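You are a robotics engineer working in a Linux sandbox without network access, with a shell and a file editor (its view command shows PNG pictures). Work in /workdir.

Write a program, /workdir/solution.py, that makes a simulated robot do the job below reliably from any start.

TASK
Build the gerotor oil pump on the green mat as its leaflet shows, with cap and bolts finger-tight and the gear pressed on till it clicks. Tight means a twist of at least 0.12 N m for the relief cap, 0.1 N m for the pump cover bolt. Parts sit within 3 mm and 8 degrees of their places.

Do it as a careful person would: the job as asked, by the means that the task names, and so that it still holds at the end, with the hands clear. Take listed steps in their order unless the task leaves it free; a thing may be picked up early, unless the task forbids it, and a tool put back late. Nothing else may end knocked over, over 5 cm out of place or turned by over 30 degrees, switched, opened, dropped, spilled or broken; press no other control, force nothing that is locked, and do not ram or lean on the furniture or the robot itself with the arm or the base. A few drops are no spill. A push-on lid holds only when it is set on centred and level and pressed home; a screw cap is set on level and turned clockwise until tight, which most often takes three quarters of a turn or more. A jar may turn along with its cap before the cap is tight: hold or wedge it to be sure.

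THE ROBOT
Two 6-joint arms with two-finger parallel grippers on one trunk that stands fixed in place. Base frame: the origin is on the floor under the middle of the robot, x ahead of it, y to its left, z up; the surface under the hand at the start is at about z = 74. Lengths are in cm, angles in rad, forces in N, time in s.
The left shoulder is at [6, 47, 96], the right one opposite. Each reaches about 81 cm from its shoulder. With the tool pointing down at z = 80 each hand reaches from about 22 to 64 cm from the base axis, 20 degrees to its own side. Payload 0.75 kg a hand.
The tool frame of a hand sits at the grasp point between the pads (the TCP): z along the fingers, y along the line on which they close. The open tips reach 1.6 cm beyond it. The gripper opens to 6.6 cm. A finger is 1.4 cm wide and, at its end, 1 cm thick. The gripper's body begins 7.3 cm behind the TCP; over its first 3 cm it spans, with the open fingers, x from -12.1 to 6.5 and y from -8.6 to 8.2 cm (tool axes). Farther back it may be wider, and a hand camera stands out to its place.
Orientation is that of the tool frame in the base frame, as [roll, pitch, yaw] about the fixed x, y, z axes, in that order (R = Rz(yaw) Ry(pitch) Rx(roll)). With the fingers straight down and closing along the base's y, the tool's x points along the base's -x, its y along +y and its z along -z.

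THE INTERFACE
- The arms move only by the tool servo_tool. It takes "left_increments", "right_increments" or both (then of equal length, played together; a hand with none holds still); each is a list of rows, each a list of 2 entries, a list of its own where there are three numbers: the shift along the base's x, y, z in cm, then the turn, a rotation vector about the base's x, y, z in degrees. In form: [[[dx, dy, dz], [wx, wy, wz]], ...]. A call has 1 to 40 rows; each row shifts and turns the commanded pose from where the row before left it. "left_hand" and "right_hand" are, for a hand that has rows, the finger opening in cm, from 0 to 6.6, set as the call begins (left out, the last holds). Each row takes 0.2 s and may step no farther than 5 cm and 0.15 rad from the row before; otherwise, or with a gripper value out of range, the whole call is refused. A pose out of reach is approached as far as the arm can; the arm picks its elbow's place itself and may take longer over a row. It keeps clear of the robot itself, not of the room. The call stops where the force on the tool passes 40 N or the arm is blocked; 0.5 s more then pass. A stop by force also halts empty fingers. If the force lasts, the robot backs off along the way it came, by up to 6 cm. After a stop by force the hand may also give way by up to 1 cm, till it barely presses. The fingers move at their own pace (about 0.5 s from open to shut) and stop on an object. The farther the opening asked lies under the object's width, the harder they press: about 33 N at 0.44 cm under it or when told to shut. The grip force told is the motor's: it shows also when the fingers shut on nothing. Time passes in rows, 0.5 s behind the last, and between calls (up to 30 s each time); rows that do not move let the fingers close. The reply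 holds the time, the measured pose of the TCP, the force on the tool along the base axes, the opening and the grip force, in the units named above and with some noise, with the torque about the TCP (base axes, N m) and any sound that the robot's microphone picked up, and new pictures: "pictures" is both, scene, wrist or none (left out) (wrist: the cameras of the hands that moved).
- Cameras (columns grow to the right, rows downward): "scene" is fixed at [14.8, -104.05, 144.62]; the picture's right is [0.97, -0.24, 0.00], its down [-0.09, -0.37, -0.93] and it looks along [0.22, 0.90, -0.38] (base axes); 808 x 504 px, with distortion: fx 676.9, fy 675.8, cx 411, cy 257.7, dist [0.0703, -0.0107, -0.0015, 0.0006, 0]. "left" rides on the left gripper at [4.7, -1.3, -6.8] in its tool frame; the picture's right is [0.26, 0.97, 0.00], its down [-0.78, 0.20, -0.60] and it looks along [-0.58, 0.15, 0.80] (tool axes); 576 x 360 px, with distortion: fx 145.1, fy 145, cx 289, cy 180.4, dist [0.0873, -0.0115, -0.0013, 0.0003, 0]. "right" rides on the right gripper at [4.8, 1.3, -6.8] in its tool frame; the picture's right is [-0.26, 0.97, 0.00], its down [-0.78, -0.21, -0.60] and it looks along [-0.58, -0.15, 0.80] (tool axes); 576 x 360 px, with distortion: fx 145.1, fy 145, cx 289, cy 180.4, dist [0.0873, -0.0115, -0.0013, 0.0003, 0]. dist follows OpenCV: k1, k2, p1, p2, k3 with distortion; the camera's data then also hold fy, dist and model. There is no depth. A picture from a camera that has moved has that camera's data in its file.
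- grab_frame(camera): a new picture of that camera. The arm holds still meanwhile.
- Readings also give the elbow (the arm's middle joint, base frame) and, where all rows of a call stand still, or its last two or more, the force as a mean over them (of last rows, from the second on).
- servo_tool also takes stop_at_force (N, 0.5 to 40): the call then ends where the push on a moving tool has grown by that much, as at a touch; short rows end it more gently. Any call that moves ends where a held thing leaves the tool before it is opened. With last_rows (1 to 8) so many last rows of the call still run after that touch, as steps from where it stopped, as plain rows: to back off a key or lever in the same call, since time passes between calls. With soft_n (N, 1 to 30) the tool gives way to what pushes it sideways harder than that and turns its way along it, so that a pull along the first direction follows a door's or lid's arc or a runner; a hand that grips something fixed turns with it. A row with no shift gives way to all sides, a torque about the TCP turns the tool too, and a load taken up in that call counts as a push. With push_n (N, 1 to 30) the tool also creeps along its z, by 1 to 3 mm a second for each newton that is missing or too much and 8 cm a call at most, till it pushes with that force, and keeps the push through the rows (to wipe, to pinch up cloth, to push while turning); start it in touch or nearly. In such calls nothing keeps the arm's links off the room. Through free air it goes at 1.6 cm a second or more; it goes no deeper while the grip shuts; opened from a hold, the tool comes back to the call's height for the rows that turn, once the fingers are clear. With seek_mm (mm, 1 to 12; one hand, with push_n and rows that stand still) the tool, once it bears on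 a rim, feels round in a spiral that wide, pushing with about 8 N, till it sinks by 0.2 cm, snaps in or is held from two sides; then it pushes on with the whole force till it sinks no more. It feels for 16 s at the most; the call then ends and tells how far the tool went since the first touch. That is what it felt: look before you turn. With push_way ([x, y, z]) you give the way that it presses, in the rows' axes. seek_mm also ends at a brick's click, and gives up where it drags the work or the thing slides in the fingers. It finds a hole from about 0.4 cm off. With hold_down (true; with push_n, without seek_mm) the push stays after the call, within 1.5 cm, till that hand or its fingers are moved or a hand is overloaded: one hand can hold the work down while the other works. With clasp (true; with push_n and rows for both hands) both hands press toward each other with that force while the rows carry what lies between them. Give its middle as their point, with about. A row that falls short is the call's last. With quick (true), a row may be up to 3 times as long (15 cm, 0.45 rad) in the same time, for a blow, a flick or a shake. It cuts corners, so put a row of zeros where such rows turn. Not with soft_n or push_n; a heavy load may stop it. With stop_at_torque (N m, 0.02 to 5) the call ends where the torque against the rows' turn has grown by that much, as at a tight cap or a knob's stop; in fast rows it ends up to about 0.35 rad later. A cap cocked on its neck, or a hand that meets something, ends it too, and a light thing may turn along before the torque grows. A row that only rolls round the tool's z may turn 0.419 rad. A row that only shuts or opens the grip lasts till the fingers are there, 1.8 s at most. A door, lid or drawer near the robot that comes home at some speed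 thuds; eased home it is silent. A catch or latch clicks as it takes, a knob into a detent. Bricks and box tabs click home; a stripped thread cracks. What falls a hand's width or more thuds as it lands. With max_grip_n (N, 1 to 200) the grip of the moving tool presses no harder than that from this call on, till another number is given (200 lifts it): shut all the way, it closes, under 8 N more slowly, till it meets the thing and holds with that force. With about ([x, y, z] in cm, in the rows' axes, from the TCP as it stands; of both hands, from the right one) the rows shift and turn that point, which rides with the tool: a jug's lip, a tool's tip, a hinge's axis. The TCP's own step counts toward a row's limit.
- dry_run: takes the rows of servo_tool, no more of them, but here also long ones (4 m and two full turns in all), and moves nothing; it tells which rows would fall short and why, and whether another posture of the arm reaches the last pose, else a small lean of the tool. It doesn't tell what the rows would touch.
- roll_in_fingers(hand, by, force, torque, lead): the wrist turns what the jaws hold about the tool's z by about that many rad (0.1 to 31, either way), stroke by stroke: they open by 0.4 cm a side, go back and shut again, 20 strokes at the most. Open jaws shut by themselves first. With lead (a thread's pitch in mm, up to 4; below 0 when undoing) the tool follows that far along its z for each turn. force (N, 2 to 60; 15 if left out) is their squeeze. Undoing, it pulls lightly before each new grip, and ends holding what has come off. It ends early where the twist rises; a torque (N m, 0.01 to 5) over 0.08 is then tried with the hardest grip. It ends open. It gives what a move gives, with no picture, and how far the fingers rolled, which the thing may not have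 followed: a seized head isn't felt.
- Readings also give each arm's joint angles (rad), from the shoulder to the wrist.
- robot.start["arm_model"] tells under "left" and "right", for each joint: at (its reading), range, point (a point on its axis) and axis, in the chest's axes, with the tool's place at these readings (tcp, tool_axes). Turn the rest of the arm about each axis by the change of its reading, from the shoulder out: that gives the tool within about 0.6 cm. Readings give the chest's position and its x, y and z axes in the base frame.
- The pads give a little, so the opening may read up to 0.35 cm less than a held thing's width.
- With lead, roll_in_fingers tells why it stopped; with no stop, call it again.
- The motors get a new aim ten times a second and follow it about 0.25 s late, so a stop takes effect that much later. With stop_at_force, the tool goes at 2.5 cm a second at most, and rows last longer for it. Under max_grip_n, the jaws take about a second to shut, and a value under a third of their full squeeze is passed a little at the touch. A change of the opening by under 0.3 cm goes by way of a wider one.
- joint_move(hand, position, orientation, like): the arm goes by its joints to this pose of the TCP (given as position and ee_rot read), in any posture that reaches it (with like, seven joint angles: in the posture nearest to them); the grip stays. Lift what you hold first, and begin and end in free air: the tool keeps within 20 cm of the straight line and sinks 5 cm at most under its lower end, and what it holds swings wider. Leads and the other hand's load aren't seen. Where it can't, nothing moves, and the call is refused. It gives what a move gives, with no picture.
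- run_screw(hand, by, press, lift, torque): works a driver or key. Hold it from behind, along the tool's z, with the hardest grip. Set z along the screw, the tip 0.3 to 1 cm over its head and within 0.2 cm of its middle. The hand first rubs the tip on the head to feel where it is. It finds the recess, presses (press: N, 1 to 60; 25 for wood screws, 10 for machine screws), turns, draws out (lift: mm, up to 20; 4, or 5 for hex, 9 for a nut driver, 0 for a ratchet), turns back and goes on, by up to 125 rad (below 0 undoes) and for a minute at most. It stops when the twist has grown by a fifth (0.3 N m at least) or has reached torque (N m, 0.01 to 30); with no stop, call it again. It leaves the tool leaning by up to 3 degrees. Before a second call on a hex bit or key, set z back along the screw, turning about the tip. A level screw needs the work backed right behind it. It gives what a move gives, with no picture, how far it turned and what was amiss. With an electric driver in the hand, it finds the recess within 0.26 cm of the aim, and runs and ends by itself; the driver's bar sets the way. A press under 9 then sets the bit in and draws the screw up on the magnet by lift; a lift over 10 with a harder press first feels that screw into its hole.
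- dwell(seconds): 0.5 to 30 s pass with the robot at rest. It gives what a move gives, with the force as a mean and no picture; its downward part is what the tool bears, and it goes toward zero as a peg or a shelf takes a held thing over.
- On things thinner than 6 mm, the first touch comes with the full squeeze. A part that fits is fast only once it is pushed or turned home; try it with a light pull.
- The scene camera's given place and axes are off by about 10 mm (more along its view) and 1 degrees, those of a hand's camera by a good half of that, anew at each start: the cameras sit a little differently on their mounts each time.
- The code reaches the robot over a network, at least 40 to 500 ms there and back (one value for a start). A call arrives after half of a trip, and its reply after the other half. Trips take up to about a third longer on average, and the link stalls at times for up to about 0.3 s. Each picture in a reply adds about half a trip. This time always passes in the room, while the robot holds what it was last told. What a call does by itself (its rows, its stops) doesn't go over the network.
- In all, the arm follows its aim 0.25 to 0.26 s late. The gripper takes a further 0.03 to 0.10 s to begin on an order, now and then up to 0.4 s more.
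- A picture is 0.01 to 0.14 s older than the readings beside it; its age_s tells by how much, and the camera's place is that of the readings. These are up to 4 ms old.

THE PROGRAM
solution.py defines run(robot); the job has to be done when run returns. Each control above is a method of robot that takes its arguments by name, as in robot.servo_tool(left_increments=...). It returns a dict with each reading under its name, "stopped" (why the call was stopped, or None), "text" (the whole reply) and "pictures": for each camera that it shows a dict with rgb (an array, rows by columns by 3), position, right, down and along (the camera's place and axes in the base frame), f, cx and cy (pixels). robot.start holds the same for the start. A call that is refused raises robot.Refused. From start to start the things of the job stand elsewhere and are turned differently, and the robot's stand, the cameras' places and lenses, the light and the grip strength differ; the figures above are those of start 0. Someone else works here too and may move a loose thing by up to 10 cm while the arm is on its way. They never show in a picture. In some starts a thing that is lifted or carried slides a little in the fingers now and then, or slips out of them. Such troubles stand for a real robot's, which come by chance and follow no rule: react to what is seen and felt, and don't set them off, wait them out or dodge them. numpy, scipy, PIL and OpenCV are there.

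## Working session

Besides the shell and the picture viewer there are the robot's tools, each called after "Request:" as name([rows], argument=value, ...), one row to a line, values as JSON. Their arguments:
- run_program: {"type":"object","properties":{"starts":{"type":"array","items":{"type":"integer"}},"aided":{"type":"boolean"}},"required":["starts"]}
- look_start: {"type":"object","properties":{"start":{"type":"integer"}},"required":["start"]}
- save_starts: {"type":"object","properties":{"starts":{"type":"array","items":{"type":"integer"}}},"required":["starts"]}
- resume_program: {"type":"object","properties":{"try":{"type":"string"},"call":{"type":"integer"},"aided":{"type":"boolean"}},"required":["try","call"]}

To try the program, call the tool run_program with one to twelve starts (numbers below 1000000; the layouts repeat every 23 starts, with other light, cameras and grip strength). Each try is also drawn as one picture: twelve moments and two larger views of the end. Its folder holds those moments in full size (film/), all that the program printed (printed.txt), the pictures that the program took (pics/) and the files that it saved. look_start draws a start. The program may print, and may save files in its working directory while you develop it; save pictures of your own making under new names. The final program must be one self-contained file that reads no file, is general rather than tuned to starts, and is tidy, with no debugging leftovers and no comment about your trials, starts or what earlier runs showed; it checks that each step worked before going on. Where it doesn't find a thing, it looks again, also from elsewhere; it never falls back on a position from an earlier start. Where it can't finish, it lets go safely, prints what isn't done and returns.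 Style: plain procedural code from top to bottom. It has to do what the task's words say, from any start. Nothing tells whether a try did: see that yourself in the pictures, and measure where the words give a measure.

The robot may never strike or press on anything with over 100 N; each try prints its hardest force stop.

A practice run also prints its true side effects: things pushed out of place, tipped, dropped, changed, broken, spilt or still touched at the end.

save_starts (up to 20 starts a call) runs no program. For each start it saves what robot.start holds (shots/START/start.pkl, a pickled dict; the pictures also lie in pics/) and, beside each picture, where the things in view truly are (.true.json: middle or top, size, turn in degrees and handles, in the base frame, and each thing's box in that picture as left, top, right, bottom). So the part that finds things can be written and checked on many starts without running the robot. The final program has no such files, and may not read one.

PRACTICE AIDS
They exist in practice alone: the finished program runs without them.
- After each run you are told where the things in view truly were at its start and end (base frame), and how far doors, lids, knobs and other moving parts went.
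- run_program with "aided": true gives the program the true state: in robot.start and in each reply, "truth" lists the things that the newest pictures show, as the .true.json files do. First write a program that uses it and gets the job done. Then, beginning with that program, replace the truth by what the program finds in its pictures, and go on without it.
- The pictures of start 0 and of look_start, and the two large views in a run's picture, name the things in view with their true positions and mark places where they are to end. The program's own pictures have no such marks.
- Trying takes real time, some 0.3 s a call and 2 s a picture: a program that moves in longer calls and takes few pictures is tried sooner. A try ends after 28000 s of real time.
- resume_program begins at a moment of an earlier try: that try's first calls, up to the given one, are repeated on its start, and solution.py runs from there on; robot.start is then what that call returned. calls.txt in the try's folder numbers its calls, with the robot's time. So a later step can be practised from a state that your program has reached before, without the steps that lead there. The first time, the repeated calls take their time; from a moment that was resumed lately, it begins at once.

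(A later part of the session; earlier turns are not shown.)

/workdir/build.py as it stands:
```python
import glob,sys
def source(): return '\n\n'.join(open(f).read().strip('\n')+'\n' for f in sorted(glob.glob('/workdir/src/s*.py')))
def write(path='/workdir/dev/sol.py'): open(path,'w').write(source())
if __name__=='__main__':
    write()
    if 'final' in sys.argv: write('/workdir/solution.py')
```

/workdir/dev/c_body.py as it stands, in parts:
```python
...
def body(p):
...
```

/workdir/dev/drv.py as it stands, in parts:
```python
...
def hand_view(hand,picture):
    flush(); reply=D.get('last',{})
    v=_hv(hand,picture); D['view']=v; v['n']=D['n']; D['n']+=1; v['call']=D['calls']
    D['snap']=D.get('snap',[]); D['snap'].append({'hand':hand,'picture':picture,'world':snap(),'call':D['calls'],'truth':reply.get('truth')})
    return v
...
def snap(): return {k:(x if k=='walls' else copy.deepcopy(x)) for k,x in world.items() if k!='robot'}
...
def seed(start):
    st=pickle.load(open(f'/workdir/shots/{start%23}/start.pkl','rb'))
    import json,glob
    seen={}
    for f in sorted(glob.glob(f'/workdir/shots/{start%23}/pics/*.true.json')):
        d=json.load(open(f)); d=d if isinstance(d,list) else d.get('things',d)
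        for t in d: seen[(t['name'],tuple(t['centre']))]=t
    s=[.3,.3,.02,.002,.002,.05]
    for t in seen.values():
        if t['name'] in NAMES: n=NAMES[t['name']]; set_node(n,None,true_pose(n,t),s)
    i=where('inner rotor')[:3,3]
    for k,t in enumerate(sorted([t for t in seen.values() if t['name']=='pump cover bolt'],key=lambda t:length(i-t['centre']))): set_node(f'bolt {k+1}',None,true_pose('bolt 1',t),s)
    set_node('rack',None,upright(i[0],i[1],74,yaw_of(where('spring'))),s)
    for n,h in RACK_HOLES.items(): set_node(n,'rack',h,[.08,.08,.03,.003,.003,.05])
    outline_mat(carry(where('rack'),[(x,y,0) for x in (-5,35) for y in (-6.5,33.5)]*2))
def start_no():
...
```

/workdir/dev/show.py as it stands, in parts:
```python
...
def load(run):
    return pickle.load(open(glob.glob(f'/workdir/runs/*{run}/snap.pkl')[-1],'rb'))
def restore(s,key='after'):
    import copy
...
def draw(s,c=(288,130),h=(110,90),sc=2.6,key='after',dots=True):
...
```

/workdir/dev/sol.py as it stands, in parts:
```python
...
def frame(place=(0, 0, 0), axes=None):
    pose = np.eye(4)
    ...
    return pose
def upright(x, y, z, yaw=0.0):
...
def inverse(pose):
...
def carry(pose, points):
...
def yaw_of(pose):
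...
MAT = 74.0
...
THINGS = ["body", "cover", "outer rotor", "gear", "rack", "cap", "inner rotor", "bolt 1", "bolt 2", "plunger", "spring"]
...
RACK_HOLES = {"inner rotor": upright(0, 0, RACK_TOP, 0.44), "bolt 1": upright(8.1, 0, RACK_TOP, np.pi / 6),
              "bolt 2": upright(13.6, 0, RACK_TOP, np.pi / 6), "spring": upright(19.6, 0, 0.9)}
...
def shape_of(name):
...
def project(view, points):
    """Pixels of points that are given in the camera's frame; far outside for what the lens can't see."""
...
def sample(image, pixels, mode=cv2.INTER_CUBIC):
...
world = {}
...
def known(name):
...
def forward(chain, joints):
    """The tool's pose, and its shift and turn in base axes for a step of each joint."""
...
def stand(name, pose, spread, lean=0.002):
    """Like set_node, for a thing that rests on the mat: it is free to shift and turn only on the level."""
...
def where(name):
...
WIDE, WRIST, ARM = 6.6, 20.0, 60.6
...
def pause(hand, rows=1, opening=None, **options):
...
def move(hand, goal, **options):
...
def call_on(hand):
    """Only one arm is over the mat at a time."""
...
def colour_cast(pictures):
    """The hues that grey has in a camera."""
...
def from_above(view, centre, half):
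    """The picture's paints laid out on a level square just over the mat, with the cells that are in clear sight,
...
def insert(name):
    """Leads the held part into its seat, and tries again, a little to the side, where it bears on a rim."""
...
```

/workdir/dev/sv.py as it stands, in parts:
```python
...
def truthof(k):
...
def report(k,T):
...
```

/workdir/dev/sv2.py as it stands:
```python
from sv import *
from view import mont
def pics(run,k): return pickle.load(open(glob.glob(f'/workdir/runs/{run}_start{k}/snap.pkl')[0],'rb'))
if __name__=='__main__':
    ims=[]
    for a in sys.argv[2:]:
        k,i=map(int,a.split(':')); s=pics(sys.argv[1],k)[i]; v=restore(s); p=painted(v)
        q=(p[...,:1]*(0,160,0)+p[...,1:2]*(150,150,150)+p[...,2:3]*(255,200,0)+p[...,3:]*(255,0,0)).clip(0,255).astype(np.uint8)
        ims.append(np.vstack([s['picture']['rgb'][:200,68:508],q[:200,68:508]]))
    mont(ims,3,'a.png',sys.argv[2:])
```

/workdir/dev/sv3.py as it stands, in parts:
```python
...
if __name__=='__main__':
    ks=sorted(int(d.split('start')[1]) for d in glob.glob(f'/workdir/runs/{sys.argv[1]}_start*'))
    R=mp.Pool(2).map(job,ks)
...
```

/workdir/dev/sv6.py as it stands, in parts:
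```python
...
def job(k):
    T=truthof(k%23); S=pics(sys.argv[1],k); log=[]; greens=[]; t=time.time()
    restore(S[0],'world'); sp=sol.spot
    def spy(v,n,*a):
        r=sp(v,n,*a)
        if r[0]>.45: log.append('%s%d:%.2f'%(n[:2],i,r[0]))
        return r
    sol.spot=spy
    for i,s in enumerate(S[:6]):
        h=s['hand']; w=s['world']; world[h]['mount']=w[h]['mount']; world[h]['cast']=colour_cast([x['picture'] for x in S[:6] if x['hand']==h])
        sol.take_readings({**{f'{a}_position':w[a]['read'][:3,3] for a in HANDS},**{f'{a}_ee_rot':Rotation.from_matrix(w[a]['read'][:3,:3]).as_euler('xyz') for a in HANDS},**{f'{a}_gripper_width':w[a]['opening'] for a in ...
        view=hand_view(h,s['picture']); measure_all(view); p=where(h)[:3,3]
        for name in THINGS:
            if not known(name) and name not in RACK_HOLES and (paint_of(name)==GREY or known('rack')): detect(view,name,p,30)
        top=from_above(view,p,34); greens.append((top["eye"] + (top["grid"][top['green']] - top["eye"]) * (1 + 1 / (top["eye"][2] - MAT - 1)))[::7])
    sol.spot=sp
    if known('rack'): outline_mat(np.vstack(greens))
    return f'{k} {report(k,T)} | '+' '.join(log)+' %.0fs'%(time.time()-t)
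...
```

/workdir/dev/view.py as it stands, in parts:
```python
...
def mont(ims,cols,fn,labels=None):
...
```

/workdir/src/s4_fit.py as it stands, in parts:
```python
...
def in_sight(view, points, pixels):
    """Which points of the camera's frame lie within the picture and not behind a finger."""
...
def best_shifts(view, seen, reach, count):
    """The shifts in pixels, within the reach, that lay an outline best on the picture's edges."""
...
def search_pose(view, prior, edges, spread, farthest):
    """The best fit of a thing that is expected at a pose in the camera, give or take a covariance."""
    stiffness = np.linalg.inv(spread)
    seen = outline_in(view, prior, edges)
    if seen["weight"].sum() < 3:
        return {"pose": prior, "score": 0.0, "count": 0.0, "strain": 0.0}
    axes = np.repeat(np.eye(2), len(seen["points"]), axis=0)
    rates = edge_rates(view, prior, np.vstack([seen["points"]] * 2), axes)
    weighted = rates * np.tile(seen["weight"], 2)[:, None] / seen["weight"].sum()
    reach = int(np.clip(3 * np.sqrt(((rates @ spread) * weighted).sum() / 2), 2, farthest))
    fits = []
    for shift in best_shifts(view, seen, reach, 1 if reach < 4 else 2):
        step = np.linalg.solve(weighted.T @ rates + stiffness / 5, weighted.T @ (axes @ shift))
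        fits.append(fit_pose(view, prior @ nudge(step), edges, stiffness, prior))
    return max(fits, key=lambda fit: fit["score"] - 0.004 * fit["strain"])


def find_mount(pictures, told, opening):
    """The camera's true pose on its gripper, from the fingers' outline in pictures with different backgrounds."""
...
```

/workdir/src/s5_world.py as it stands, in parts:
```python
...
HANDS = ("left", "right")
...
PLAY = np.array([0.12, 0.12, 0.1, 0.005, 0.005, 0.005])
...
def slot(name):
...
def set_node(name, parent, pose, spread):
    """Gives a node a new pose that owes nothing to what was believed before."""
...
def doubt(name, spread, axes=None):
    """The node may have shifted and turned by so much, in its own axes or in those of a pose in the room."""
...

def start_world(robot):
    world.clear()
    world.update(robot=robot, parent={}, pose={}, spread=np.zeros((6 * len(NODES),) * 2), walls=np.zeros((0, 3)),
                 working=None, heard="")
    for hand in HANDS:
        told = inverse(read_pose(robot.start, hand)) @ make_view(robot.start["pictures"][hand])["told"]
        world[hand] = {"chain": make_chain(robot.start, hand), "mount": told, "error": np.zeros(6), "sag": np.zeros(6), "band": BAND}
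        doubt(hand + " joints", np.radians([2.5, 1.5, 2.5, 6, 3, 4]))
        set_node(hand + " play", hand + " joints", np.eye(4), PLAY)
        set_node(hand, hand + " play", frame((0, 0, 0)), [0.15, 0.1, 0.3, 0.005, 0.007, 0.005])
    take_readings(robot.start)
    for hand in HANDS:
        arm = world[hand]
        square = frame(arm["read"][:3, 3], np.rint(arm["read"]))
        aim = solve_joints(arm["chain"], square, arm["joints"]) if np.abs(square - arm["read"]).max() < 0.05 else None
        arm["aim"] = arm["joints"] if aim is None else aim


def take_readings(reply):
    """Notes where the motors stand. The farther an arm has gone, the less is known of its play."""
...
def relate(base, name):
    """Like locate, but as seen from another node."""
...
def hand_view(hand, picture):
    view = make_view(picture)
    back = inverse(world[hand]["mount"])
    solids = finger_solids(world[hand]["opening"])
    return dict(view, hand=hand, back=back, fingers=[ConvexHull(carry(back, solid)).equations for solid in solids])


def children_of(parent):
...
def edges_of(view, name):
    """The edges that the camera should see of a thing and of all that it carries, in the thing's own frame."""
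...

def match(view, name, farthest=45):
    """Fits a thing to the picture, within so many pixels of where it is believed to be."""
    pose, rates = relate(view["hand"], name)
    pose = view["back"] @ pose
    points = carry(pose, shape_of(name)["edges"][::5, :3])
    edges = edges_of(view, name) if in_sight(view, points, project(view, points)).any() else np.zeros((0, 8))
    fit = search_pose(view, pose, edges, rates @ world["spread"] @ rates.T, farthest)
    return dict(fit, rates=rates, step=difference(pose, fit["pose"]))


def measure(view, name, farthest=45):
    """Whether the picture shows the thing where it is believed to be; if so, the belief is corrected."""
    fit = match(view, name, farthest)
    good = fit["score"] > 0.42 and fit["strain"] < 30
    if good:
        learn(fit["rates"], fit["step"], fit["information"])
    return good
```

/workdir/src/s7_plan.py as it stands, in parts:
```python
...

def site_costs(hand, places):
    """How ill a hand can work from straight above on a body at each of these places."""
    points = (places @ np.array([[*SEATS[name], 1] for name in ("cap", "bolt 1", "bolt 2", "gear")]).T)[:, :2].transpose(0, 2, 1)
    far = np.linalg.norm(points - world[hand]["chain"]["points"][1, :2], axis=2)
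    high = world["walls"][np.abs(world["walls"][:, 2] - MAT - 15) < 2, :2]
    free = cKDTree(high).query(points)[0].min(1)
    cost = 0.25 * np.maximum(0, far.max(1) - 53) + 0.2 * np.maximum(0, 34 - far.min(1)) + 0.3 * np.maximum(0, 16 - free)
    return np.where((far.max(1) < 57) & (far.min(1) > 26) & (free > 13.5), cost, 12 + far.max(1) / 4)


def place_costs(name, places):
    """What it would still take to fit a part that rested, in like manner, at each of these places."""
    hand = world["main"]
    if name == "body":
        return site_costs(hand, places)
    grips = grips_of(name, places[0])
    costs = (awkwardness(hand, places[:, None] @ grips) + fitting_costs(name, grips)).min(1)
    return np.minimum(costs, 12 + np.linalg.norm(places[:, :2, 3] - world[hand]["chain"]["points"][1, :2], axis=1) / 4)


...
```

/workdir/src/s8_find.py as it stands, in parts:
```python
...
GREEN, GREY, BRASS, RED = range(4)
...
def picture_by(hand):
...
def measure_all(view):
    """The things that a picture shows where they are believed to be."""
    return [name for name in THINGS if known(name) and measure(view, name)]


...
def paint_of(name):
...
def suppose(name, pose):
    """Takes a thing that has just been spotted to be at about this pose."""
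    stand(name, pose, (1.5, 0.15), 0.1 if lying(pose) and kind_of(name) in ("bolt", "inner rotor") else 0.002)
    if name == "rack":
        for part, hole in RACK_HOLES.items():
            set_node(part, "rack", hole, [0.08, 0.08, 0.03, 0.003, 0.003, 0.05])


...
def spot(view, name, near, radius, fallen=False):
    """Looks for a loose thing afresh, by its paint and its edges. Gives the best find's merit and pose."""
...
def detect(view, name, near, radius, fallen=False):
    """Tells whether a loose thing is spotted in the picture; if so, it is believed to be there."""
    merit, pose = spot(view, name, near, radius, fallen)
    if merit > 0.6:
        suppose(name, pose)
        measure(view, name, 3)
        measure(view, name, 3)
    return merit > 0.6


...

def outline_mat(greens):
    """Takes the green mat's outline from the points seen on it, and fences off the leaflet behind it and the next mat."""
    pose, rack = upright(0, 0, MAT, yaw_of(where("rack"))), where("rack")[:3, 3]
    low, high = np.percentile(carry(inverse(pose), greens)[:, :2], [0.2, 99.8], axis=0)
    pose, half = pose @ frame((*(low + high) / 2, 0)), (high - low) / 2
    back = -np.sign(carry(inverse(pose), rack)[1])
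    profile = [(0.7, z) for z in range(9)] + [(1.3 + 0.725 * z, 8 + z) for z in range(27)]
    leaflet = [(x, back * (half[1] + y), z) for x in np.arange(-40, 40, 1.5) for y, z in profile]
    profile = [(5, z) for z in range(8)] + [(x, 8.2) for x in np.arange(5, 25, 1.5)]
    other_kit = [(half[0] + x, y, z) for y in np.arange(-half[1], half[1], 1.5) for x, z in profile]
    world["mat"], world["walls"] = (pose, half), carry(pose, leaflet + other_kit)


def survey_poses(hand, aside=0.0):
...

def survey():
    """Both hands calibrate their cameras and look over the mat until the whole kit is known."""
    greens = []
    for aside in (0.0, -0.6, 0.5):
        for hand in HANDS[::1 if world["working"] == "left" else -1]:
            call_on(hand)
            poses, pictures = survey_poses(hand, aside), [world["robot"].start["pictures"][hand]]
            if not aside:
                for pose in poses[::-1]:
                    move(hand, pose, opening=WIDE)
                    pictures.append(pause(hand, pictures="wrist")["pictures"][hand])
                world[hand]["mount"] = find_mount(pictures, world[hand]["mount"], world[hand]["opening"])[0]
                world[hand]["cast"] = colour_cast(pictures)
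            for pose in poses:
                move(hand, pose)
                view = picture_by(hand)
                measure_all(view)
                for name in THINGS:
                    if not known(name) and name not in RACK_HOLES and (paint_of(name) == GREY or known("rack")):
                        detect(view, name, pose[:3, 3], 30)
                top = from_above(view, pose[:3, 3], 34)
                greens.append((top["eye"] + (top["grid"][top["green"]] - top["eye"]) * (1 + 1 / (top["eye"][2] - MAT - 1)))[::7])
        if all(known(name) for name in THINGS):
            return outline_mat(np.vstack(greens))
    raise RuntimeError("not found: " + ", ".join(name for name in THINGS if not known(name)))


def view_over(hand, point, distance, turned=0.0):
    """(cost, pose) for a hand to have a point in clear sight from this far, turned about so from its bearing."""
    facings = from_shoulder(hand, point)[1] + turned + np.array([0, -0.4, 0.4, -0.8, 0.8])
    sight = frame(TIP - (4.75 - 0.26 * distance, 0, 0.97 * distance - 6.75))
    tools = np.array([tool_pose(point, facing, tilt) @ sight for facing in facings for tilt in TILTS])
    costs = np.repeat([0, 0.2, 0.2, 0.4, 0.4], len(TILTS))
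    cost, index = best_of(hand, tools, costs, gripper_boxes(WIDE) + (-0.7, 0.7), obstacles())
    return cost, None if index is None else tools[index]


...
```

```bash
cd /workdir; python3 - <<'E'
p='src/s7_plan.py'; s=open(p).read()
s=s.replace('''def site_costs(hand, places):''','''def headroom(points):
    """How far points on the mat lie from the leaflet at the height of the gripper's body."""
    return cKDTree(world["walls"][np.abs(world["walls"][:, 2] - MAT - 15) < 2, :2]).query(points)[0]


def site_costs(hand, places):''')
s=s.replace('''    high = world["walls"][np.abs(world["walls"][:, 2] - MAT - 15) < 2, :2]
    free = cKDTree(high).query(points)[0].min(1)
''','''    free = headroom(points).min(1)
''')
s=s.replace('''    return np.minimum(costs, 12 + np''','''    costs += 0.3 * np.maximum(0, 18 - headroom(places[:, :2, 3]))
    return np.minimum(costs, 12 + np''')
open(p,'w').write(s)
p='src/s8_find.py'; s=open(p).read()
s=s.replace('''def outline_mat(greens):''','''def dense_span(values):
    counts, steps = np.histogram(values, np.arange(values.min(), values.max() + 1, 0.5))
    return steps[np.flatnonzero(counts > 0.1 * counts.max())[[0, -1]]] + (0, 0.5)


def outline_mat(greens):''')
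s=s.replace("low, high = np.percentile(carry(inverse(pose), greens)[:, :2], [0.2, 99.8], axis=0)","low, high = np.transpose([dense_span(values) for values in carry(inverse(pose), greens).T[:2]])")
open(p,'w').write(s)
E
sed -i 's/for x in (-5,35) for y in (-6.5,33.5)/for x in (-6.5,35.5) for y in (-6,33)/' dev/drv.py
python3 build.py; cd dev; export OMP_NUM_THREADS=1 OPENBLAS_NUM_THREADS=1; python3 sv6.py 018 17 14 9 15 | cut -d'|' -f1; python3 mock.py 15
```

```text
17 bod:0.6/0 cov:0.6/-1 out:0.4/-0 gea:0.5/-0 rac:0.4/-0 cap:0.5/-0 plu:0.6/-0 mat [-6.76 -6.12] [36.74 43.38] 
14 bod:1.0/-1 cov:0.8/-1 out:1.0/-1 gea:0.7/-1 rac:1.1/-1 cap:1.1/-1 plu:0.7/0 mat [-8.03 -7.44] [35.47 33.06] 
9 bod:0.3/0 cov:0.4/1 out:0.6/1 gea:0.7/1 rac:0.7/1 cap:0.5/-0 plu:0.6/0 mat [-7.9  -6.29] [36.6  32.71] 
15 bod:0.5/0 cov:0.4/0 out:0.4/0 gea:0.4/1 rac:0.3/0 cap:0.4/8 plu:0.5/0 mat [-7.14 -6.05] [36.86 33.95] 
15 left out:l0> bod:l14> out:l0/0.0 inn:l0/0.0 plu:r27> plu:l0/-0.0 spr:l21> spr:l0/-0.0 cap:l21> cap:l0/0.0 cov:l0/-0.0 bol1:l0/-0.0 bol2:l0/0.0 gea:l14/-0.0 11s
```

```bash
cd /workdir/dev; cat > t4.py <<'E'
from sv2 import *
import drv
drv.flush=lambda:None
S=pics('018',17); ims=[]
for s in S[:6]:
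    v=restore(s); h=s['hand']; world[h]['cast']=colour_cast([x['picture'] for x in S[:6] if x['hand']==h]); top=from_above(v,where(h)[:3,3],34)
    cam=where(h)@inverse(v['back']); im=sample(v['tone'],project(v,carry(inverse(cam),top['grid']))).clip(0,255)*(.3+.7*top['seen'][...,None]); im[top['green']]=(255,0,255); ims.append(im.astype(np.uint8))
mont(ims,3,'a.png')
E
python3 t4.py
```

```text
(no output)
```

View /workdir/v/a.png

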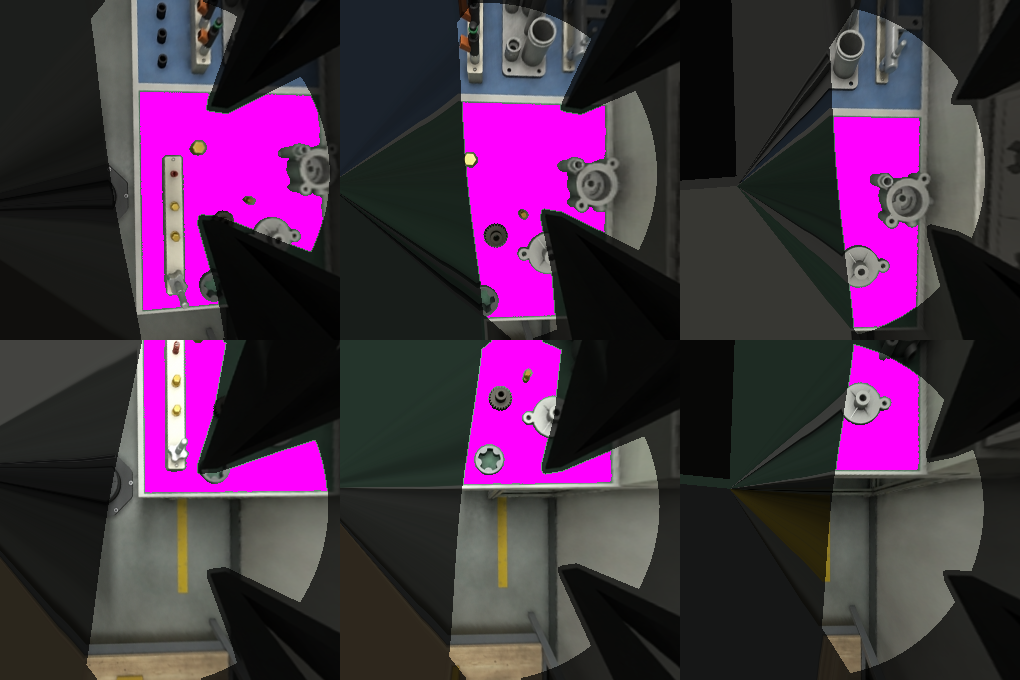

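```bash
cd /workdir; python3 - <<'E'
p='src/s8_find.py'; s=open(p).read()
s=s.replace("stand(name, pose, (1.5, 0.15), 0.1 if","stand(name, pose, (5, 0.2), 0.1 if")
old=s[s.index('                greens.append'):s.index('    raise RuntimeError("not found')]
new='''                greens.append((hand, world[hand]["joints"], carry(inverse(where(hand)), top["grid"][top["green"]][::7])))
        if all(known(name) for name in THINGS):
            return outline_mat(np.vstack([on_mat(*green) for green in greens]))
'''
s=s.replace(old,new)
s=s.replace('''def dense_span''','''def on_mat(hand, joints, points):
    """Where a hand's camera, at these readings, saw the mat through some points of the tool's frame."""
    tool = forward(world[hand]["chain"], joints + world[hand]["error"])[0] @ world["pose"][hand]
    eye, points = carry(tool, world[hand]["mount"][:3, 3]), carry(tool, points)
    return eye + (points - eye) * (MAT - eye[2]) / (points[:, 2:] - eye[2])


def dense_span''')
open(p,'w').write(s)
p='dev/sv6.py'; s=open(p).read()
s=s.replace('''greens.append((top["eye"] + (top["grid"][top['green']] - top["eye"]) * (1 + 1 / (top["eye"][2] - MAT - 1)))[::7])''','''greens.append((h, world[h]["joints"], carry(inverse(where(h)), top["grid"][top["green"]][::7])))''').replace("np.vstack(greens)","np.vstack([on_mat(*g) for g in greens])")
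open(p,'w').write(s)
E
python3 build.py; cd dev; export OMP_NUM_THREADS=1 OPENBLAS_NUM_THREADS=1; python3 sv6.py 018 | cut -d'|' -f1
```

```text
0 bod:0.4/0 cov:0.3/0 out:0.2/0 gea:0.5/0 rac:0.6/1 cap:0.6/2 plu:0.4/0 mat [-6.96 -6.25] [37.04 33.25] 
3 bod:0.8/0 cov:0.7/0 out:0.9/0 gea:0.9/1 rac:0.9/1 cap:0.9/-2 plu:0.9/-0 mat [-6.49 -5.67] [37.51 33.33] 
5 bod:0.6/0 cov:0.5/1 out:0.5/1 gea:0.2/1 rac:0.4/0 cap:0.4/0 plu:0.5/-0 mat [-7.83 -5.83] [36.17 33.67] 
9 bod:2.0/2 cov:2.0/2 out:2.5/2 gea:2.7/2 rac:1.6/2 cap:1.5/2 plu:1.7/-0 mat [-6.49 -4.57] [39.51 34.93] 
10 bod:1.3/1 cov:1.2/1 out:1.1/1 gea:1.0/1 rac:1.0/1 cap:1.1/1 plu:1.2/0 mat [-8.31 -5.6 ] [35.19 33.9 ] 
14 bod:1.1/-1 cov:0.9/-1 out:1.1/-1 gea:0.7/-1 rac:1.2/-1 cap:1.2/-0 plu:23.9/0 mat [-7.99 -7.08] [36.01 32.92] 
15 bod:0.3/0 cov:0.2/0 out:0.2/0 gea:0.2/1 rac:0.2/0 cap:0.1/7 plu:0.4/0 mat [-7.13 -6.16] [36.87 33.84] 
16 bod:1.0/-0 cov:1.1/-0 out:1.0/-0 gea:1.1/-0 rac:1.0/0 cap:1.0/1 plu:1.1/-0 mat [-6.22 -5.67] [37.28 33.83] 
17 bod:0.5/0 cov:0.5/-1 out:0.4/-0 gea:0.4/0 rac:0.3/-0 cap:0.5/1 plu:0.6/-0 mat [-6.85 -5.81] [37.15 43.19] 
18 bod:0.3/-0 cov:0.3/0 out:0.4/0 gea:0.3/0 rac:0.3/0 cap:0.2/2 plu:0.2/0 mat [-7.49 -6.14] [36.01 33.36] 
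```

```bash
cd /workdir/dev; sed -i 's/^    sol.spot=sp$/    sol.spot=sp\n    if len(sys.argv)>2:\n        for g in greens: P=carry(inverse(T["rack"]),on_mat(*g)); print(g[0],len(P),np.percentile(P[:,1],[0,50,90,95,99,100]),np.percentile(P[P[:,1]>36,0],[0,100]) if (P[:,1]>36).any() else 0)\n        print([np.degrees(world[h]["error"]).round(1) for h in HANDS])/; s/view=hand_view(h,s\[.picture.\]); measure_all(view);/view=hand_view(h,s["picture"]); log.append("[%s]"%"".join(n[0] for n in measure_all(view)));/' sv6.py; export OMP_NUM_THREADS=1 OPENBLAS_NUM_THREADS=1; python3 sv6.py 018 17;  python3 sv6.py 018 14 9 | grep -v "^left\|^right"
```

```text
right 3089 [-5.83  9.1  24.49 26.5  28.8  30.04] 0
right 2623 [ 3.47 15.66 27.61 30.63 32.82 33.46] 0
right 1699 [15.86 24.89 31.56 32.55 33.23 33.45] 0
left 1316 [-0.7  12.37 27.41 30.15 32.9  34.47] 0
left 1750 [ 9.61 21.62 31.57 38.8  43.16 44.61] [-1.8   3.99]
left 916 [25.07 35.23 42.88 44.53 46.58 47.44] [-1.27 15.71]
[array([ 1.5, -2.9, -6.3, -5.3,  0.6, -0. ]), array([ 0.8, -0.2, -0.3, -1.4,  0.6, -0.9])]
17 bod:0.5/0 cov:0.5/-1 out:0.4/-0 gea:0.4/0 rac:0.3/-0 cap:0.5/1 plu:0.6/-0 mat [-6.85 -5.81] [37.15 43.19] | [] bo0:0.72 co0:0.79 ou0:0.69 ge0:0.71 ra0:0.86 ca0:0.92 pl0:0.81 [bcogcp] [bc] [c] [p] [] 18s
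[array([ 0.3,  1.9, -3.2,  0.3,  1.9,  1.6]), array([ 1.2,  0.4, -0.2,  4.7, -0.1,  3. ])]
[array([ 1.2, -0.4,  1.4, -4.5,  0.3,  5.6]), array([-0.8,  1.1, -2.7,  2.2,  3.7,  0.2])]
14 bod:1.1/-1 cov:0.9/-1 out:1.1/-1 gea:0.7/-1 rac:1.2/-1 cap:1.2/-0 plu:23.9/0 mat [-7.99 -7.08] [36.01 32.92] | [] ge0:0.50 ra0:0.67 ca0:0.74 [rs] bo1:0.64 pl1:0.61 [b] [bribbs] co3:0.89 ou3:0.88 ge3:0.65 [bcogrcs] [bgcp] 19s
9 bod:2.0/2 cov:2.0/2 out:2.5/2 gea:2.7/2 rac:1.6/2 cap:1.5/2 plu:1.7/-0 mat [-6.49 -4.57] [39.51 34.93] | [] bo0:0.82 co0:0.91 ge0:0.83 ra0:0.90 ca0:0.84 pl0:0.77 [] [] ou2:0.73 [cribbps] [bc] [bc] 18s
```

```bash
cd /workdir/dev; python3 - <<'E'
p='sv6.py'; s=open(p).read()
s=s.replace('view=hand_view(h,s["picture"]);','view=hand_view(h,s["picture"]); s["world"]=drv.snap();')
s=s.replace("        top=from_above(view,p,34);","        s['after']=drv.snap(); s['log']=view.get('log',[])[:11]\n        top=from_above(view,p,34);")
s=s.replace("    if known('rack'): outline","    pickle.dump(S[:6],open(f'/tmp/sv{k}.pkl','wb'))\n    if known('rack'): outline")
open(p,'w').write(s)
E
python3 sv6.py 018 9 17 >/dev/null; cat > t5.py <<'E'
from sv2 import *
from show import draw
import drv
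drv.flush=lambda:None
ims=[]
for k,i,key in ((9,0,'after'),(9,1,'world'),(9,2,'world'),(17,3,'world'),(17,3,'after'),(17,4,'world')):
    s=pickle.load(open(f'/tmp/sv{k}.pkl','rb'))[i]; ims.append(draw(s,c=(288,140),h=(288,140),sc=1,key=key)); print(k,i,s['log'],world[s['hand']]['mount'][:3,3])
mont(ims,2,'a.png')
E
python3 t5.py
```

```text
9 0 ['body:0.83/135/1', 'body:0.81/135/2', 'body:0.60/125/1', 'body:0.59/145/1', 'body:0.59/117/2', 'body:0.53/249/4', 'body:0.31/242/2', 'body:0.33/218/3', 'body:0.40/232/2', 'body:0.30/207/1', 'body:0.83/135/1'] [ 4.98  1.7  -7.29]
9 1 ['body:0.38/252/2', 'cover:0.23/265/12', 'gear:0.00/0/0', 'rack:0.00/0/0', 'cap:0.00/0/0', 'inner rotor:0.00/0/0', 'bolt 1:0.00/0/0', 'bolt 2:0.00/0/0', 'plunger:0.00/0/0', 'spring:0.00/0/0'] [ 4.98  1.7  -7.29]
9 2 ['body:0.22/375/10', 'cover:0.00/0/0', 'gear:0.00/0/0', 'rack:0.00/0/0', 'cap:0.28/63/26', 'inner rotor:0.00/0/0', 'bolt 1:0.00/0/0', 'bolt 2:0.00/0/0', 'plunger:0.00/0/0', 'spring:0.00/0/0', 'outer rotor:0.70/188/1'] [ 4.98  1.7  -7.29]
17 3 ['body:0.00/0/0', 'cover:0.43/32/8', 'outer rotor:0.20/103/8', 'gear:0.41/50/1', 'rack:0.31/263/21', 'cap:0.30/51/15', 'inner rotor:0.28/54/3', 'bolt 1:0.25/27/3', 'bolt 2:0.26/32/3', 'plunger:0.03/15/0', 'spring:0.22/24/0'] [ 5.   -1.52 -6.93]
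17 3 ['body:0.00/0/0', 'cover:0.43/32/8', 'outer rotor:0.20/103/8', 'gear:0.41/50/1', 'rack:0.31/263/21', 'cap:0.30/51/15', 'inner rotor:0.28/54/3', 'bolt 1:0.25/27/3', 'bolt 2:0.26/32/3', 'plunger:0.03/15/0', 'spring:0.22/24/0'] [ 5.   -1.52 -6.93]
17 4 ['body:0.17/239/2', 'cover:0.13/173/0', 'outer rotor:0.13/89/10', 'gear:0.02/142/7', 'rack:0.00/0/0', 'cap:0.00/0/0', 'inner rotor:0.00/0/0', 'bolt 1:0.00/0/0', 'bolt 2:0.00/0/0', 'plunger:0.52/32/13', 'spring:0.00/0/0'] [ 5.   -1.52 -6.93]
```

View /workdir/v/a.png

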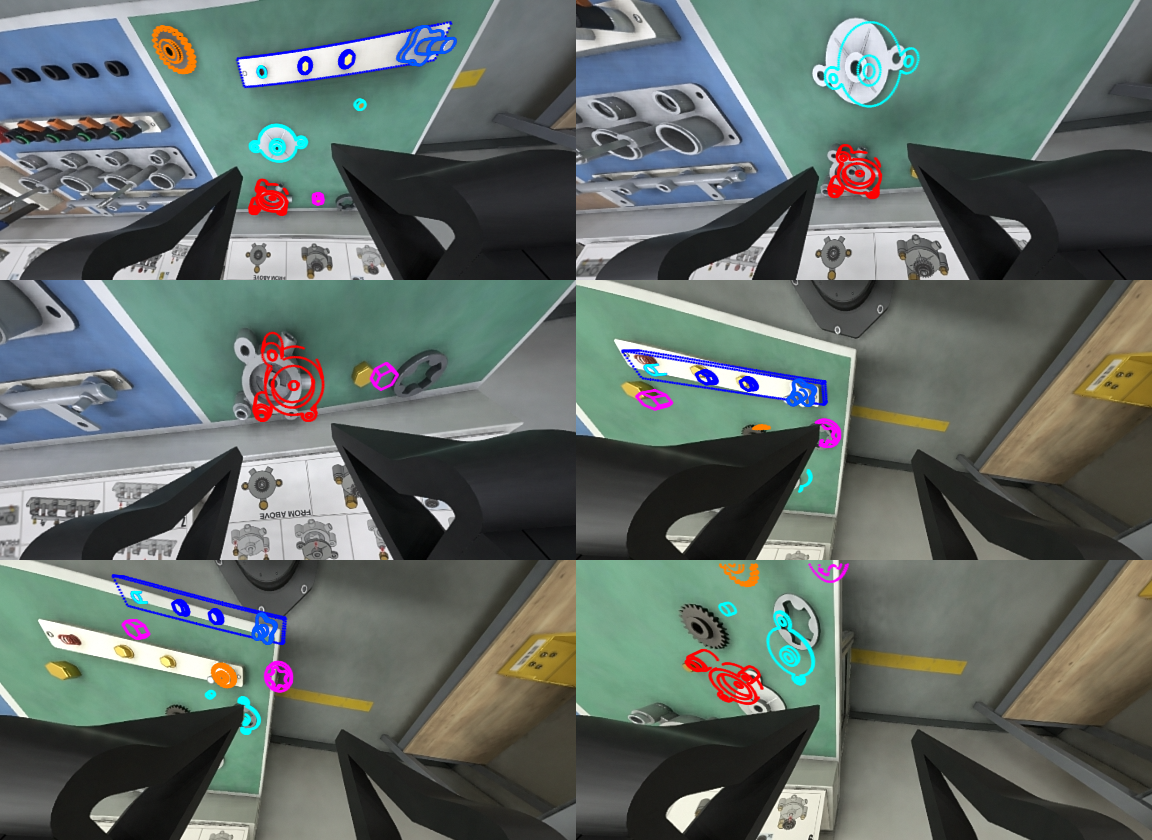

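```bash
cd /workdir; python3 - <<'E'
p='src/s4_fit.py'; s=open(p).read()
s=s.replace('''        return {"pose": prior, "score": 0.0, "count": 0.0, "strain": 0.0}''','''        return {"pose": prior, "score": 0.0, "count": 0.0, "strain": 0.0, "reach": 0}''')
s=s.replace('''    return max(fits, key=lambda fit: fit["score"] - 0.004 * fit["strain"])''','''    return dict(max(fits, key=lambda fit: fit["score"] - 0.004 * fit["strain"]), reach=reach)''')
s=s.replace("best_shifts(view, seen, reach, 1 if reach < 4 else 2)","best_shifts(view, seen, reach, 1 + (reach > 3) + 2 * (reach > 12))")
open(p,'w').write(s)
p='src/s5_world.py'; s=open(p).read()
s=s.replace('''    good = fit["score"] > 0.42 and fit["strain"] < 30
''','''    good = fit["score"] > 0.42 + np.clip(0.7 * (fit["reach"] - 3) / (fit["count"] + 1), 0, 0.3) and fit["strain"] < 30
''')
s=s.replace('''    """Whether the picture shows the thing where it is believed to be; if so, the belief is corrected."""''','''    """Whether the picture shows the thing where it is believed to be; if so, the belief is corrected.
    The wider the search and the less there is to see, the better the fit has to be."""''')
s=s.replace('''def match(view, name, farthest=45):
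    """Fits a thing to the picture, within so many pixels of where it is believed to be."""
    pose, rates = relate(view["hand"], name)
    pose = view["back"] @ pose
    points = carry(pose, shape_of(name)["edges"][::5, :3])
    edges = edges_of(view, name) if in_sight(view, points, project(view, points)).any() else np.zeros((0, 8))
''','''def prominence(view, name):
    """A measure of how much a picture should show of a thing."""
    points = carry(view["back"] @ relate(view["hand"], name)[0], shape_of(name)["edges"][::5, :3])
    return in_sight(view, points, project(view, points)) @ (1 / np.linalg.norm(points, axis=1))


def match(view, name, farthest=45):
    """Fits a thing to the picture, within so many pixels of where it is believed to be."""
    pose, rates = relate(view["hand"], name)
    pose = view["back"] @ pose
    edges = edges_of(view, name) if prominence(view, name) else np.zeros((0, 8))
''')
s=s.replace('''    return dict(view, hand=hand, back=back, fingers=[ConvexHull(carry(back, solid)).equations for solid in solids])''','''    fingers = [ConvexHull(carry(back, solid)).equations for solid in solids]
    return dict(view, hand=hand, joints=world[hand]["joints"], back=back, fingers=fingers)''')
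s=s.replace('''        doubt(hand + " joints", np.radians([2.5, 1.5, 2.5, 6, 3, 4]))
        set_node(hand + " play", hand + " joints", np.eye(4), PLAY)
        set_node(hand, hand + " play", frame((0, 0, 0)), [0.15, 0.1, 0.3, 0.005, 0.007, 0.005])
''','''        doubt_arm(hand)
''')
s=s.replace('''def start_world(robot):''','''def doubt_arm(hand):
    """Drops all certainty about an arm's errors, and keeps only the best guess at those of its joints."""
    world["spread"][slot(hand + " joints"), :] = world["spread"][:, slot(hand + " joints")] = 0
    doubt(hand + " joints", np.radians([2.5, 1.5, 2.5, 6, 3, 4]))
    set_node(hand + " play", hand + " joints", np.eye(4), PLAY)
    set_node(hand, hand + " play", np.eye(4), [0.15, 0.1, 0.3, 0.005, 0.007, 0.005])


def start_world(robot):''')
open(p,'w').write(s)
p='src/s8_find.py'; s=open(p).read()
s=s.replace('''    return [name for name in THINGS if known(name) and measure(view, name)]''','''    names = sorted(filter(known, THINGS), key=lambda name: -prominence(view, name))
    return [name for name in names if measure(view, name)]''')
old=s[s.index('def on_mat'):s.index('def dense_span')]
s=s.replace(old,'')
old=s[s.index('def survey():'):s.index('def view_over')]
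new='''def green_points(view):
    top = from_above(view, where(view["hand"])[:3, 3], 34)
    return top["eye"] + (top["grid"][top["green"]][::7] - top["eye"]) * (1 + 1 / (top["eye"][2] - MAT - 1))


def review(views):
    """Goes through the pictures again, starting from the best guess so far, as the filter errs after large corrections."""
    joints = {hand: world[hand]["joints"] for hand in HANDS}
    for hand in HANDS:
        doubt_arm(hand)
    for name in children_of(None):
        suppose(name, upright(*where(name)[:2, 3], MAT, yaw_of(where(name))))
    for view in views:
        world[view["hand"]]["joints"] = view["joints"]
        set_node(view["hand"] + " play", view["hand"] + " joints", np.eye(4), PLAY)
        view["things"] = [name for name in view["things"] if measure(view, name, 5)]
        view["green"] = green_points(view) if view["things"] else np.zeros((0, 3))
    for hand in HANDS:
        world[hand]["joints"] = joints[hand]
        set_node(hand + " play", hand + " joints", np.eye(4), PLAY)


def take_stock(view):
    """The things that a picture shows, known ones and new ones."""
    things = measure_all(view)
    if things or not any(known(name) and prominence(view, name) > 2 for name in THINGS):
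        for name in THINGS:
            if not known(name) and name not in RACK_HOLES and (paint_of(name) == GREY or known("rack")):
                things += [name] * detect(view, name, where(view["hand"])[:3, 3], 30)
    return things


def survey():
    """Both hands calibrate their cameras and look over the mat until the whole kit is known."""
    views = []
    for aside in (0.0, -0.6, 0.5):
        for hand in HANDS[::1 if world["working"] == "left" else -1]:
            call_on(hand)
            poses, pictures = survey_poses(hand, aside), [world["robot"].start["pictures"][hand]]
            if not aside:
                for pose in poses[::-1]:
                    move(hand, pose, opening=WIDE)
                    pictures.append(pause(hand, pictures="wrist")["pictures"][hand])
                world[hand]["mount"] = find_mount(pictures, world[hand]["mount"], world[hand]["opening"])[0]
                world[hand]["cast"] = colour_cast(pictures)
            for pose in poses:
                move(hand, pose)
                views.append(picture_by(hand))
                views[-1]["things"] = take_stock(views[-1])
                review(views)
        if all(map(known, THINGS)) and all(sum(view["hand"] == hand for view in views if view["things"]) > 1 for hand in HANDS):
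            return outline_mat(np.vstack([view["green"] for view in views]))
    raise RuntimeError("not found: " + (", ".join(name for name in THINGS if not known(name)) or "the kit, by one hand"))


'''
s=s.replace(old,new)
s=s.replace("    merit, pose = spot(view, name, near, radius, fallen)\n    if merit > 0.6:","    merit, pose = spot(view, name, near, radius, fallen)\n    if merit > 0.62:").replace("return merit > 0.6\n","return bool(merit > 0.62)\n")
open(p,'w').write(s)
E
python3 build.py; cd dev; cat > sv6.py <<'E'
"""replay the survey's detection on recorded pictures"""
from sv2 import *
import drv, multiprocessing as mp
drv.flush=lambda:None
def readings(w): sol.take_readings({**{f'{a}_position':w[a]['read'][:3,3] for a in HANDS},**{f'{a}_ee_rot':Rotation.from_matrix(w[a]['read'][:3,:3]).as_euler('xyz') for a in HANDS},**{f'{a}_gripper_width':w[a]['opening'] for a in HANDS},**{f'{a}_joint angles':np.insert(w[a]['joints']*w[a]['chain']['signs'],2,0) for a in HANDS}})
def job(k):
    T=truthof(k%23); S=pics(sys.argv[1],k); log=[]; views=[]; t=time.time()
    restore(S[0],'world')
    for i,s in enumerate(S[:6]):
        h=s['hand']; w=s['world']; world[h]['mount']=w[h]['mount']; world[h]['cast']=colour_cast([x['picture'] for x in S[:6] if x['hand']==h])
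        readings(w); view=hand_view(h,s["picture"]); s["world"]=drv.snap(); views.append(view); view['things']=take_stock(view); a=view['things']; s['log']=view.get('log',[])[:11]; review(views); s['after']=drv.snap()
        log.append('[%s|%d]'%(''.join(n[0] for n in a),len(a)-len(view['things'])))
    pickle.dump(S[:6],open(f'/tmp/sv{k}.pkl','wb'))
    if known('rack'): outline_mat(np.vstack([v['green'] for v in views]))
    return f'{k} {report(k,T)} '+''.join(log)+' %.0fs'%(time.time()-t)
if __name__=='__main__':
    ks=[int(a) for a in sys.argv[2:]] or sorted(int(d.split('start')[1]) for d in glob.glob(f'/workdir/runs/{sys.argv[1]}_start*'))
    print('\n'.join(mp.Pool(2).map(job,ks)))
E
export OMP_NUM_THREADS=1 OPENBLAS_NUM_THREADS=1; python3 sv6.py 018
```

```text
0 bod:0.4/0 cov:0.5/0 out:0.4/1 gea:0.6/0 rac:0.7/0 cap:0.5/1 plu:0.3/-0 mat [-7.23 -6.76] [36.77 32.74] [bogrcp|0][bgcpo|0][obp|0][gribbcsc|0][bgccr|0][cob|0] 29s
3 bod:0.2/0 cov:0.2/0 out:0.2/0 gea:0.2/1 rac:0.3/0 cap:0.2/-0 plu:0.3/0 mat [-7.08 -5.71] [36.42 33.29] [bogrc|0][bgcp|0][bc|0][riobbpsc|0][bcocp|0][cb|0] 20s
5 bod:1.0/-0 cov:0.9/0 out:0.8/1 gea:0.8/1 rac:0.8/0 cap:0.8/0 plu:0.9/-0 mat [-7.28 -5.3 ] [36.22 34.2 ] [bogrp|0][bopc|0][bpc|0][gribocbbs|0][obcicrp|0][cp|0] 28s
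9 bod:0.2/-1 cov:0.2/0 out:0.1/-0 gea:0.3/-0 rac:0.1/0 cap:0.2/-1 plu:0.2/-0 mat [-7.14 -5.96] [36.36 33.54] [bcgrcp|0][bcc|0][bco|0][icrbbpso|0][bc|0][obc|0] 19s
10 bod:1.0/1 cov:0.8/0 out:0.8/1 gea:0.9/0 rac:0.7/1 cap:0.9/1 plu:1.0/0 mat [-7.77 -5.41] [36.23 34.09] [bogrcp|0][bgorcbspc|0][bcop|0][cirs|0][icorbbc|0][cb|0] 19s
14 bod:0.3/0 cov:0.4/0 out:0.4/-0 gea:0.4/1 rac:0.3/0 cap:0.2/1 plu:0.4/-0 mat [-7.65 -6.52] [36.35 33.48] [rc|1][rcsb|0][bc|0][birbbscogp|0][bcgorcps|0][gbcp|0] 19s
15 bod:0.5/0 cov:0.3/-0 out:0.4/0 gea:0.6/1 rac:0.6/0 cap:0.4/2 plu:0.6/-0 mat [-6.84 -6.42] [37.66 33.08] [o|0][og|0][|0][obcrc|0][cbgocrsp|0][bcpc|0] 20s
16 bod:0.6/-0 cov:0.8/-0 out:0.6/-0 gea:0.8/-0 rac:0.6/-0 cap:0.7/0 plu:0.7/-0 mat [-6.43 -5.96] [37.07 33.54] [bogrcp|0][bgo|0][gc|0][ricobbbcs|0][bogc|0][c|0] 17s
17 bod:0.6/1 cov:0.6/0 out:0.7/1 gea:0.5/1 rac:0.6/1 cap:0.2/2 plu:0.4/0 mat [-7.63 -6.45] [36.37 33.05] [bcogrcp|0][bgccop|0][bc|0][ibobcsg|0][gocpb|0][bc|0] 19s
18 bod:0.2/-0 cov:0.2/0 out:0.2/0 gea:0.2/0 rac:0.1/0 cap:0.2/1 plu:0.1/0 mat [-7.3 -6.1] [36.7 33.4] [brcp|0][b|0][|0][bribbcpscog|0][bgcop|0][cg|0] 22s
```

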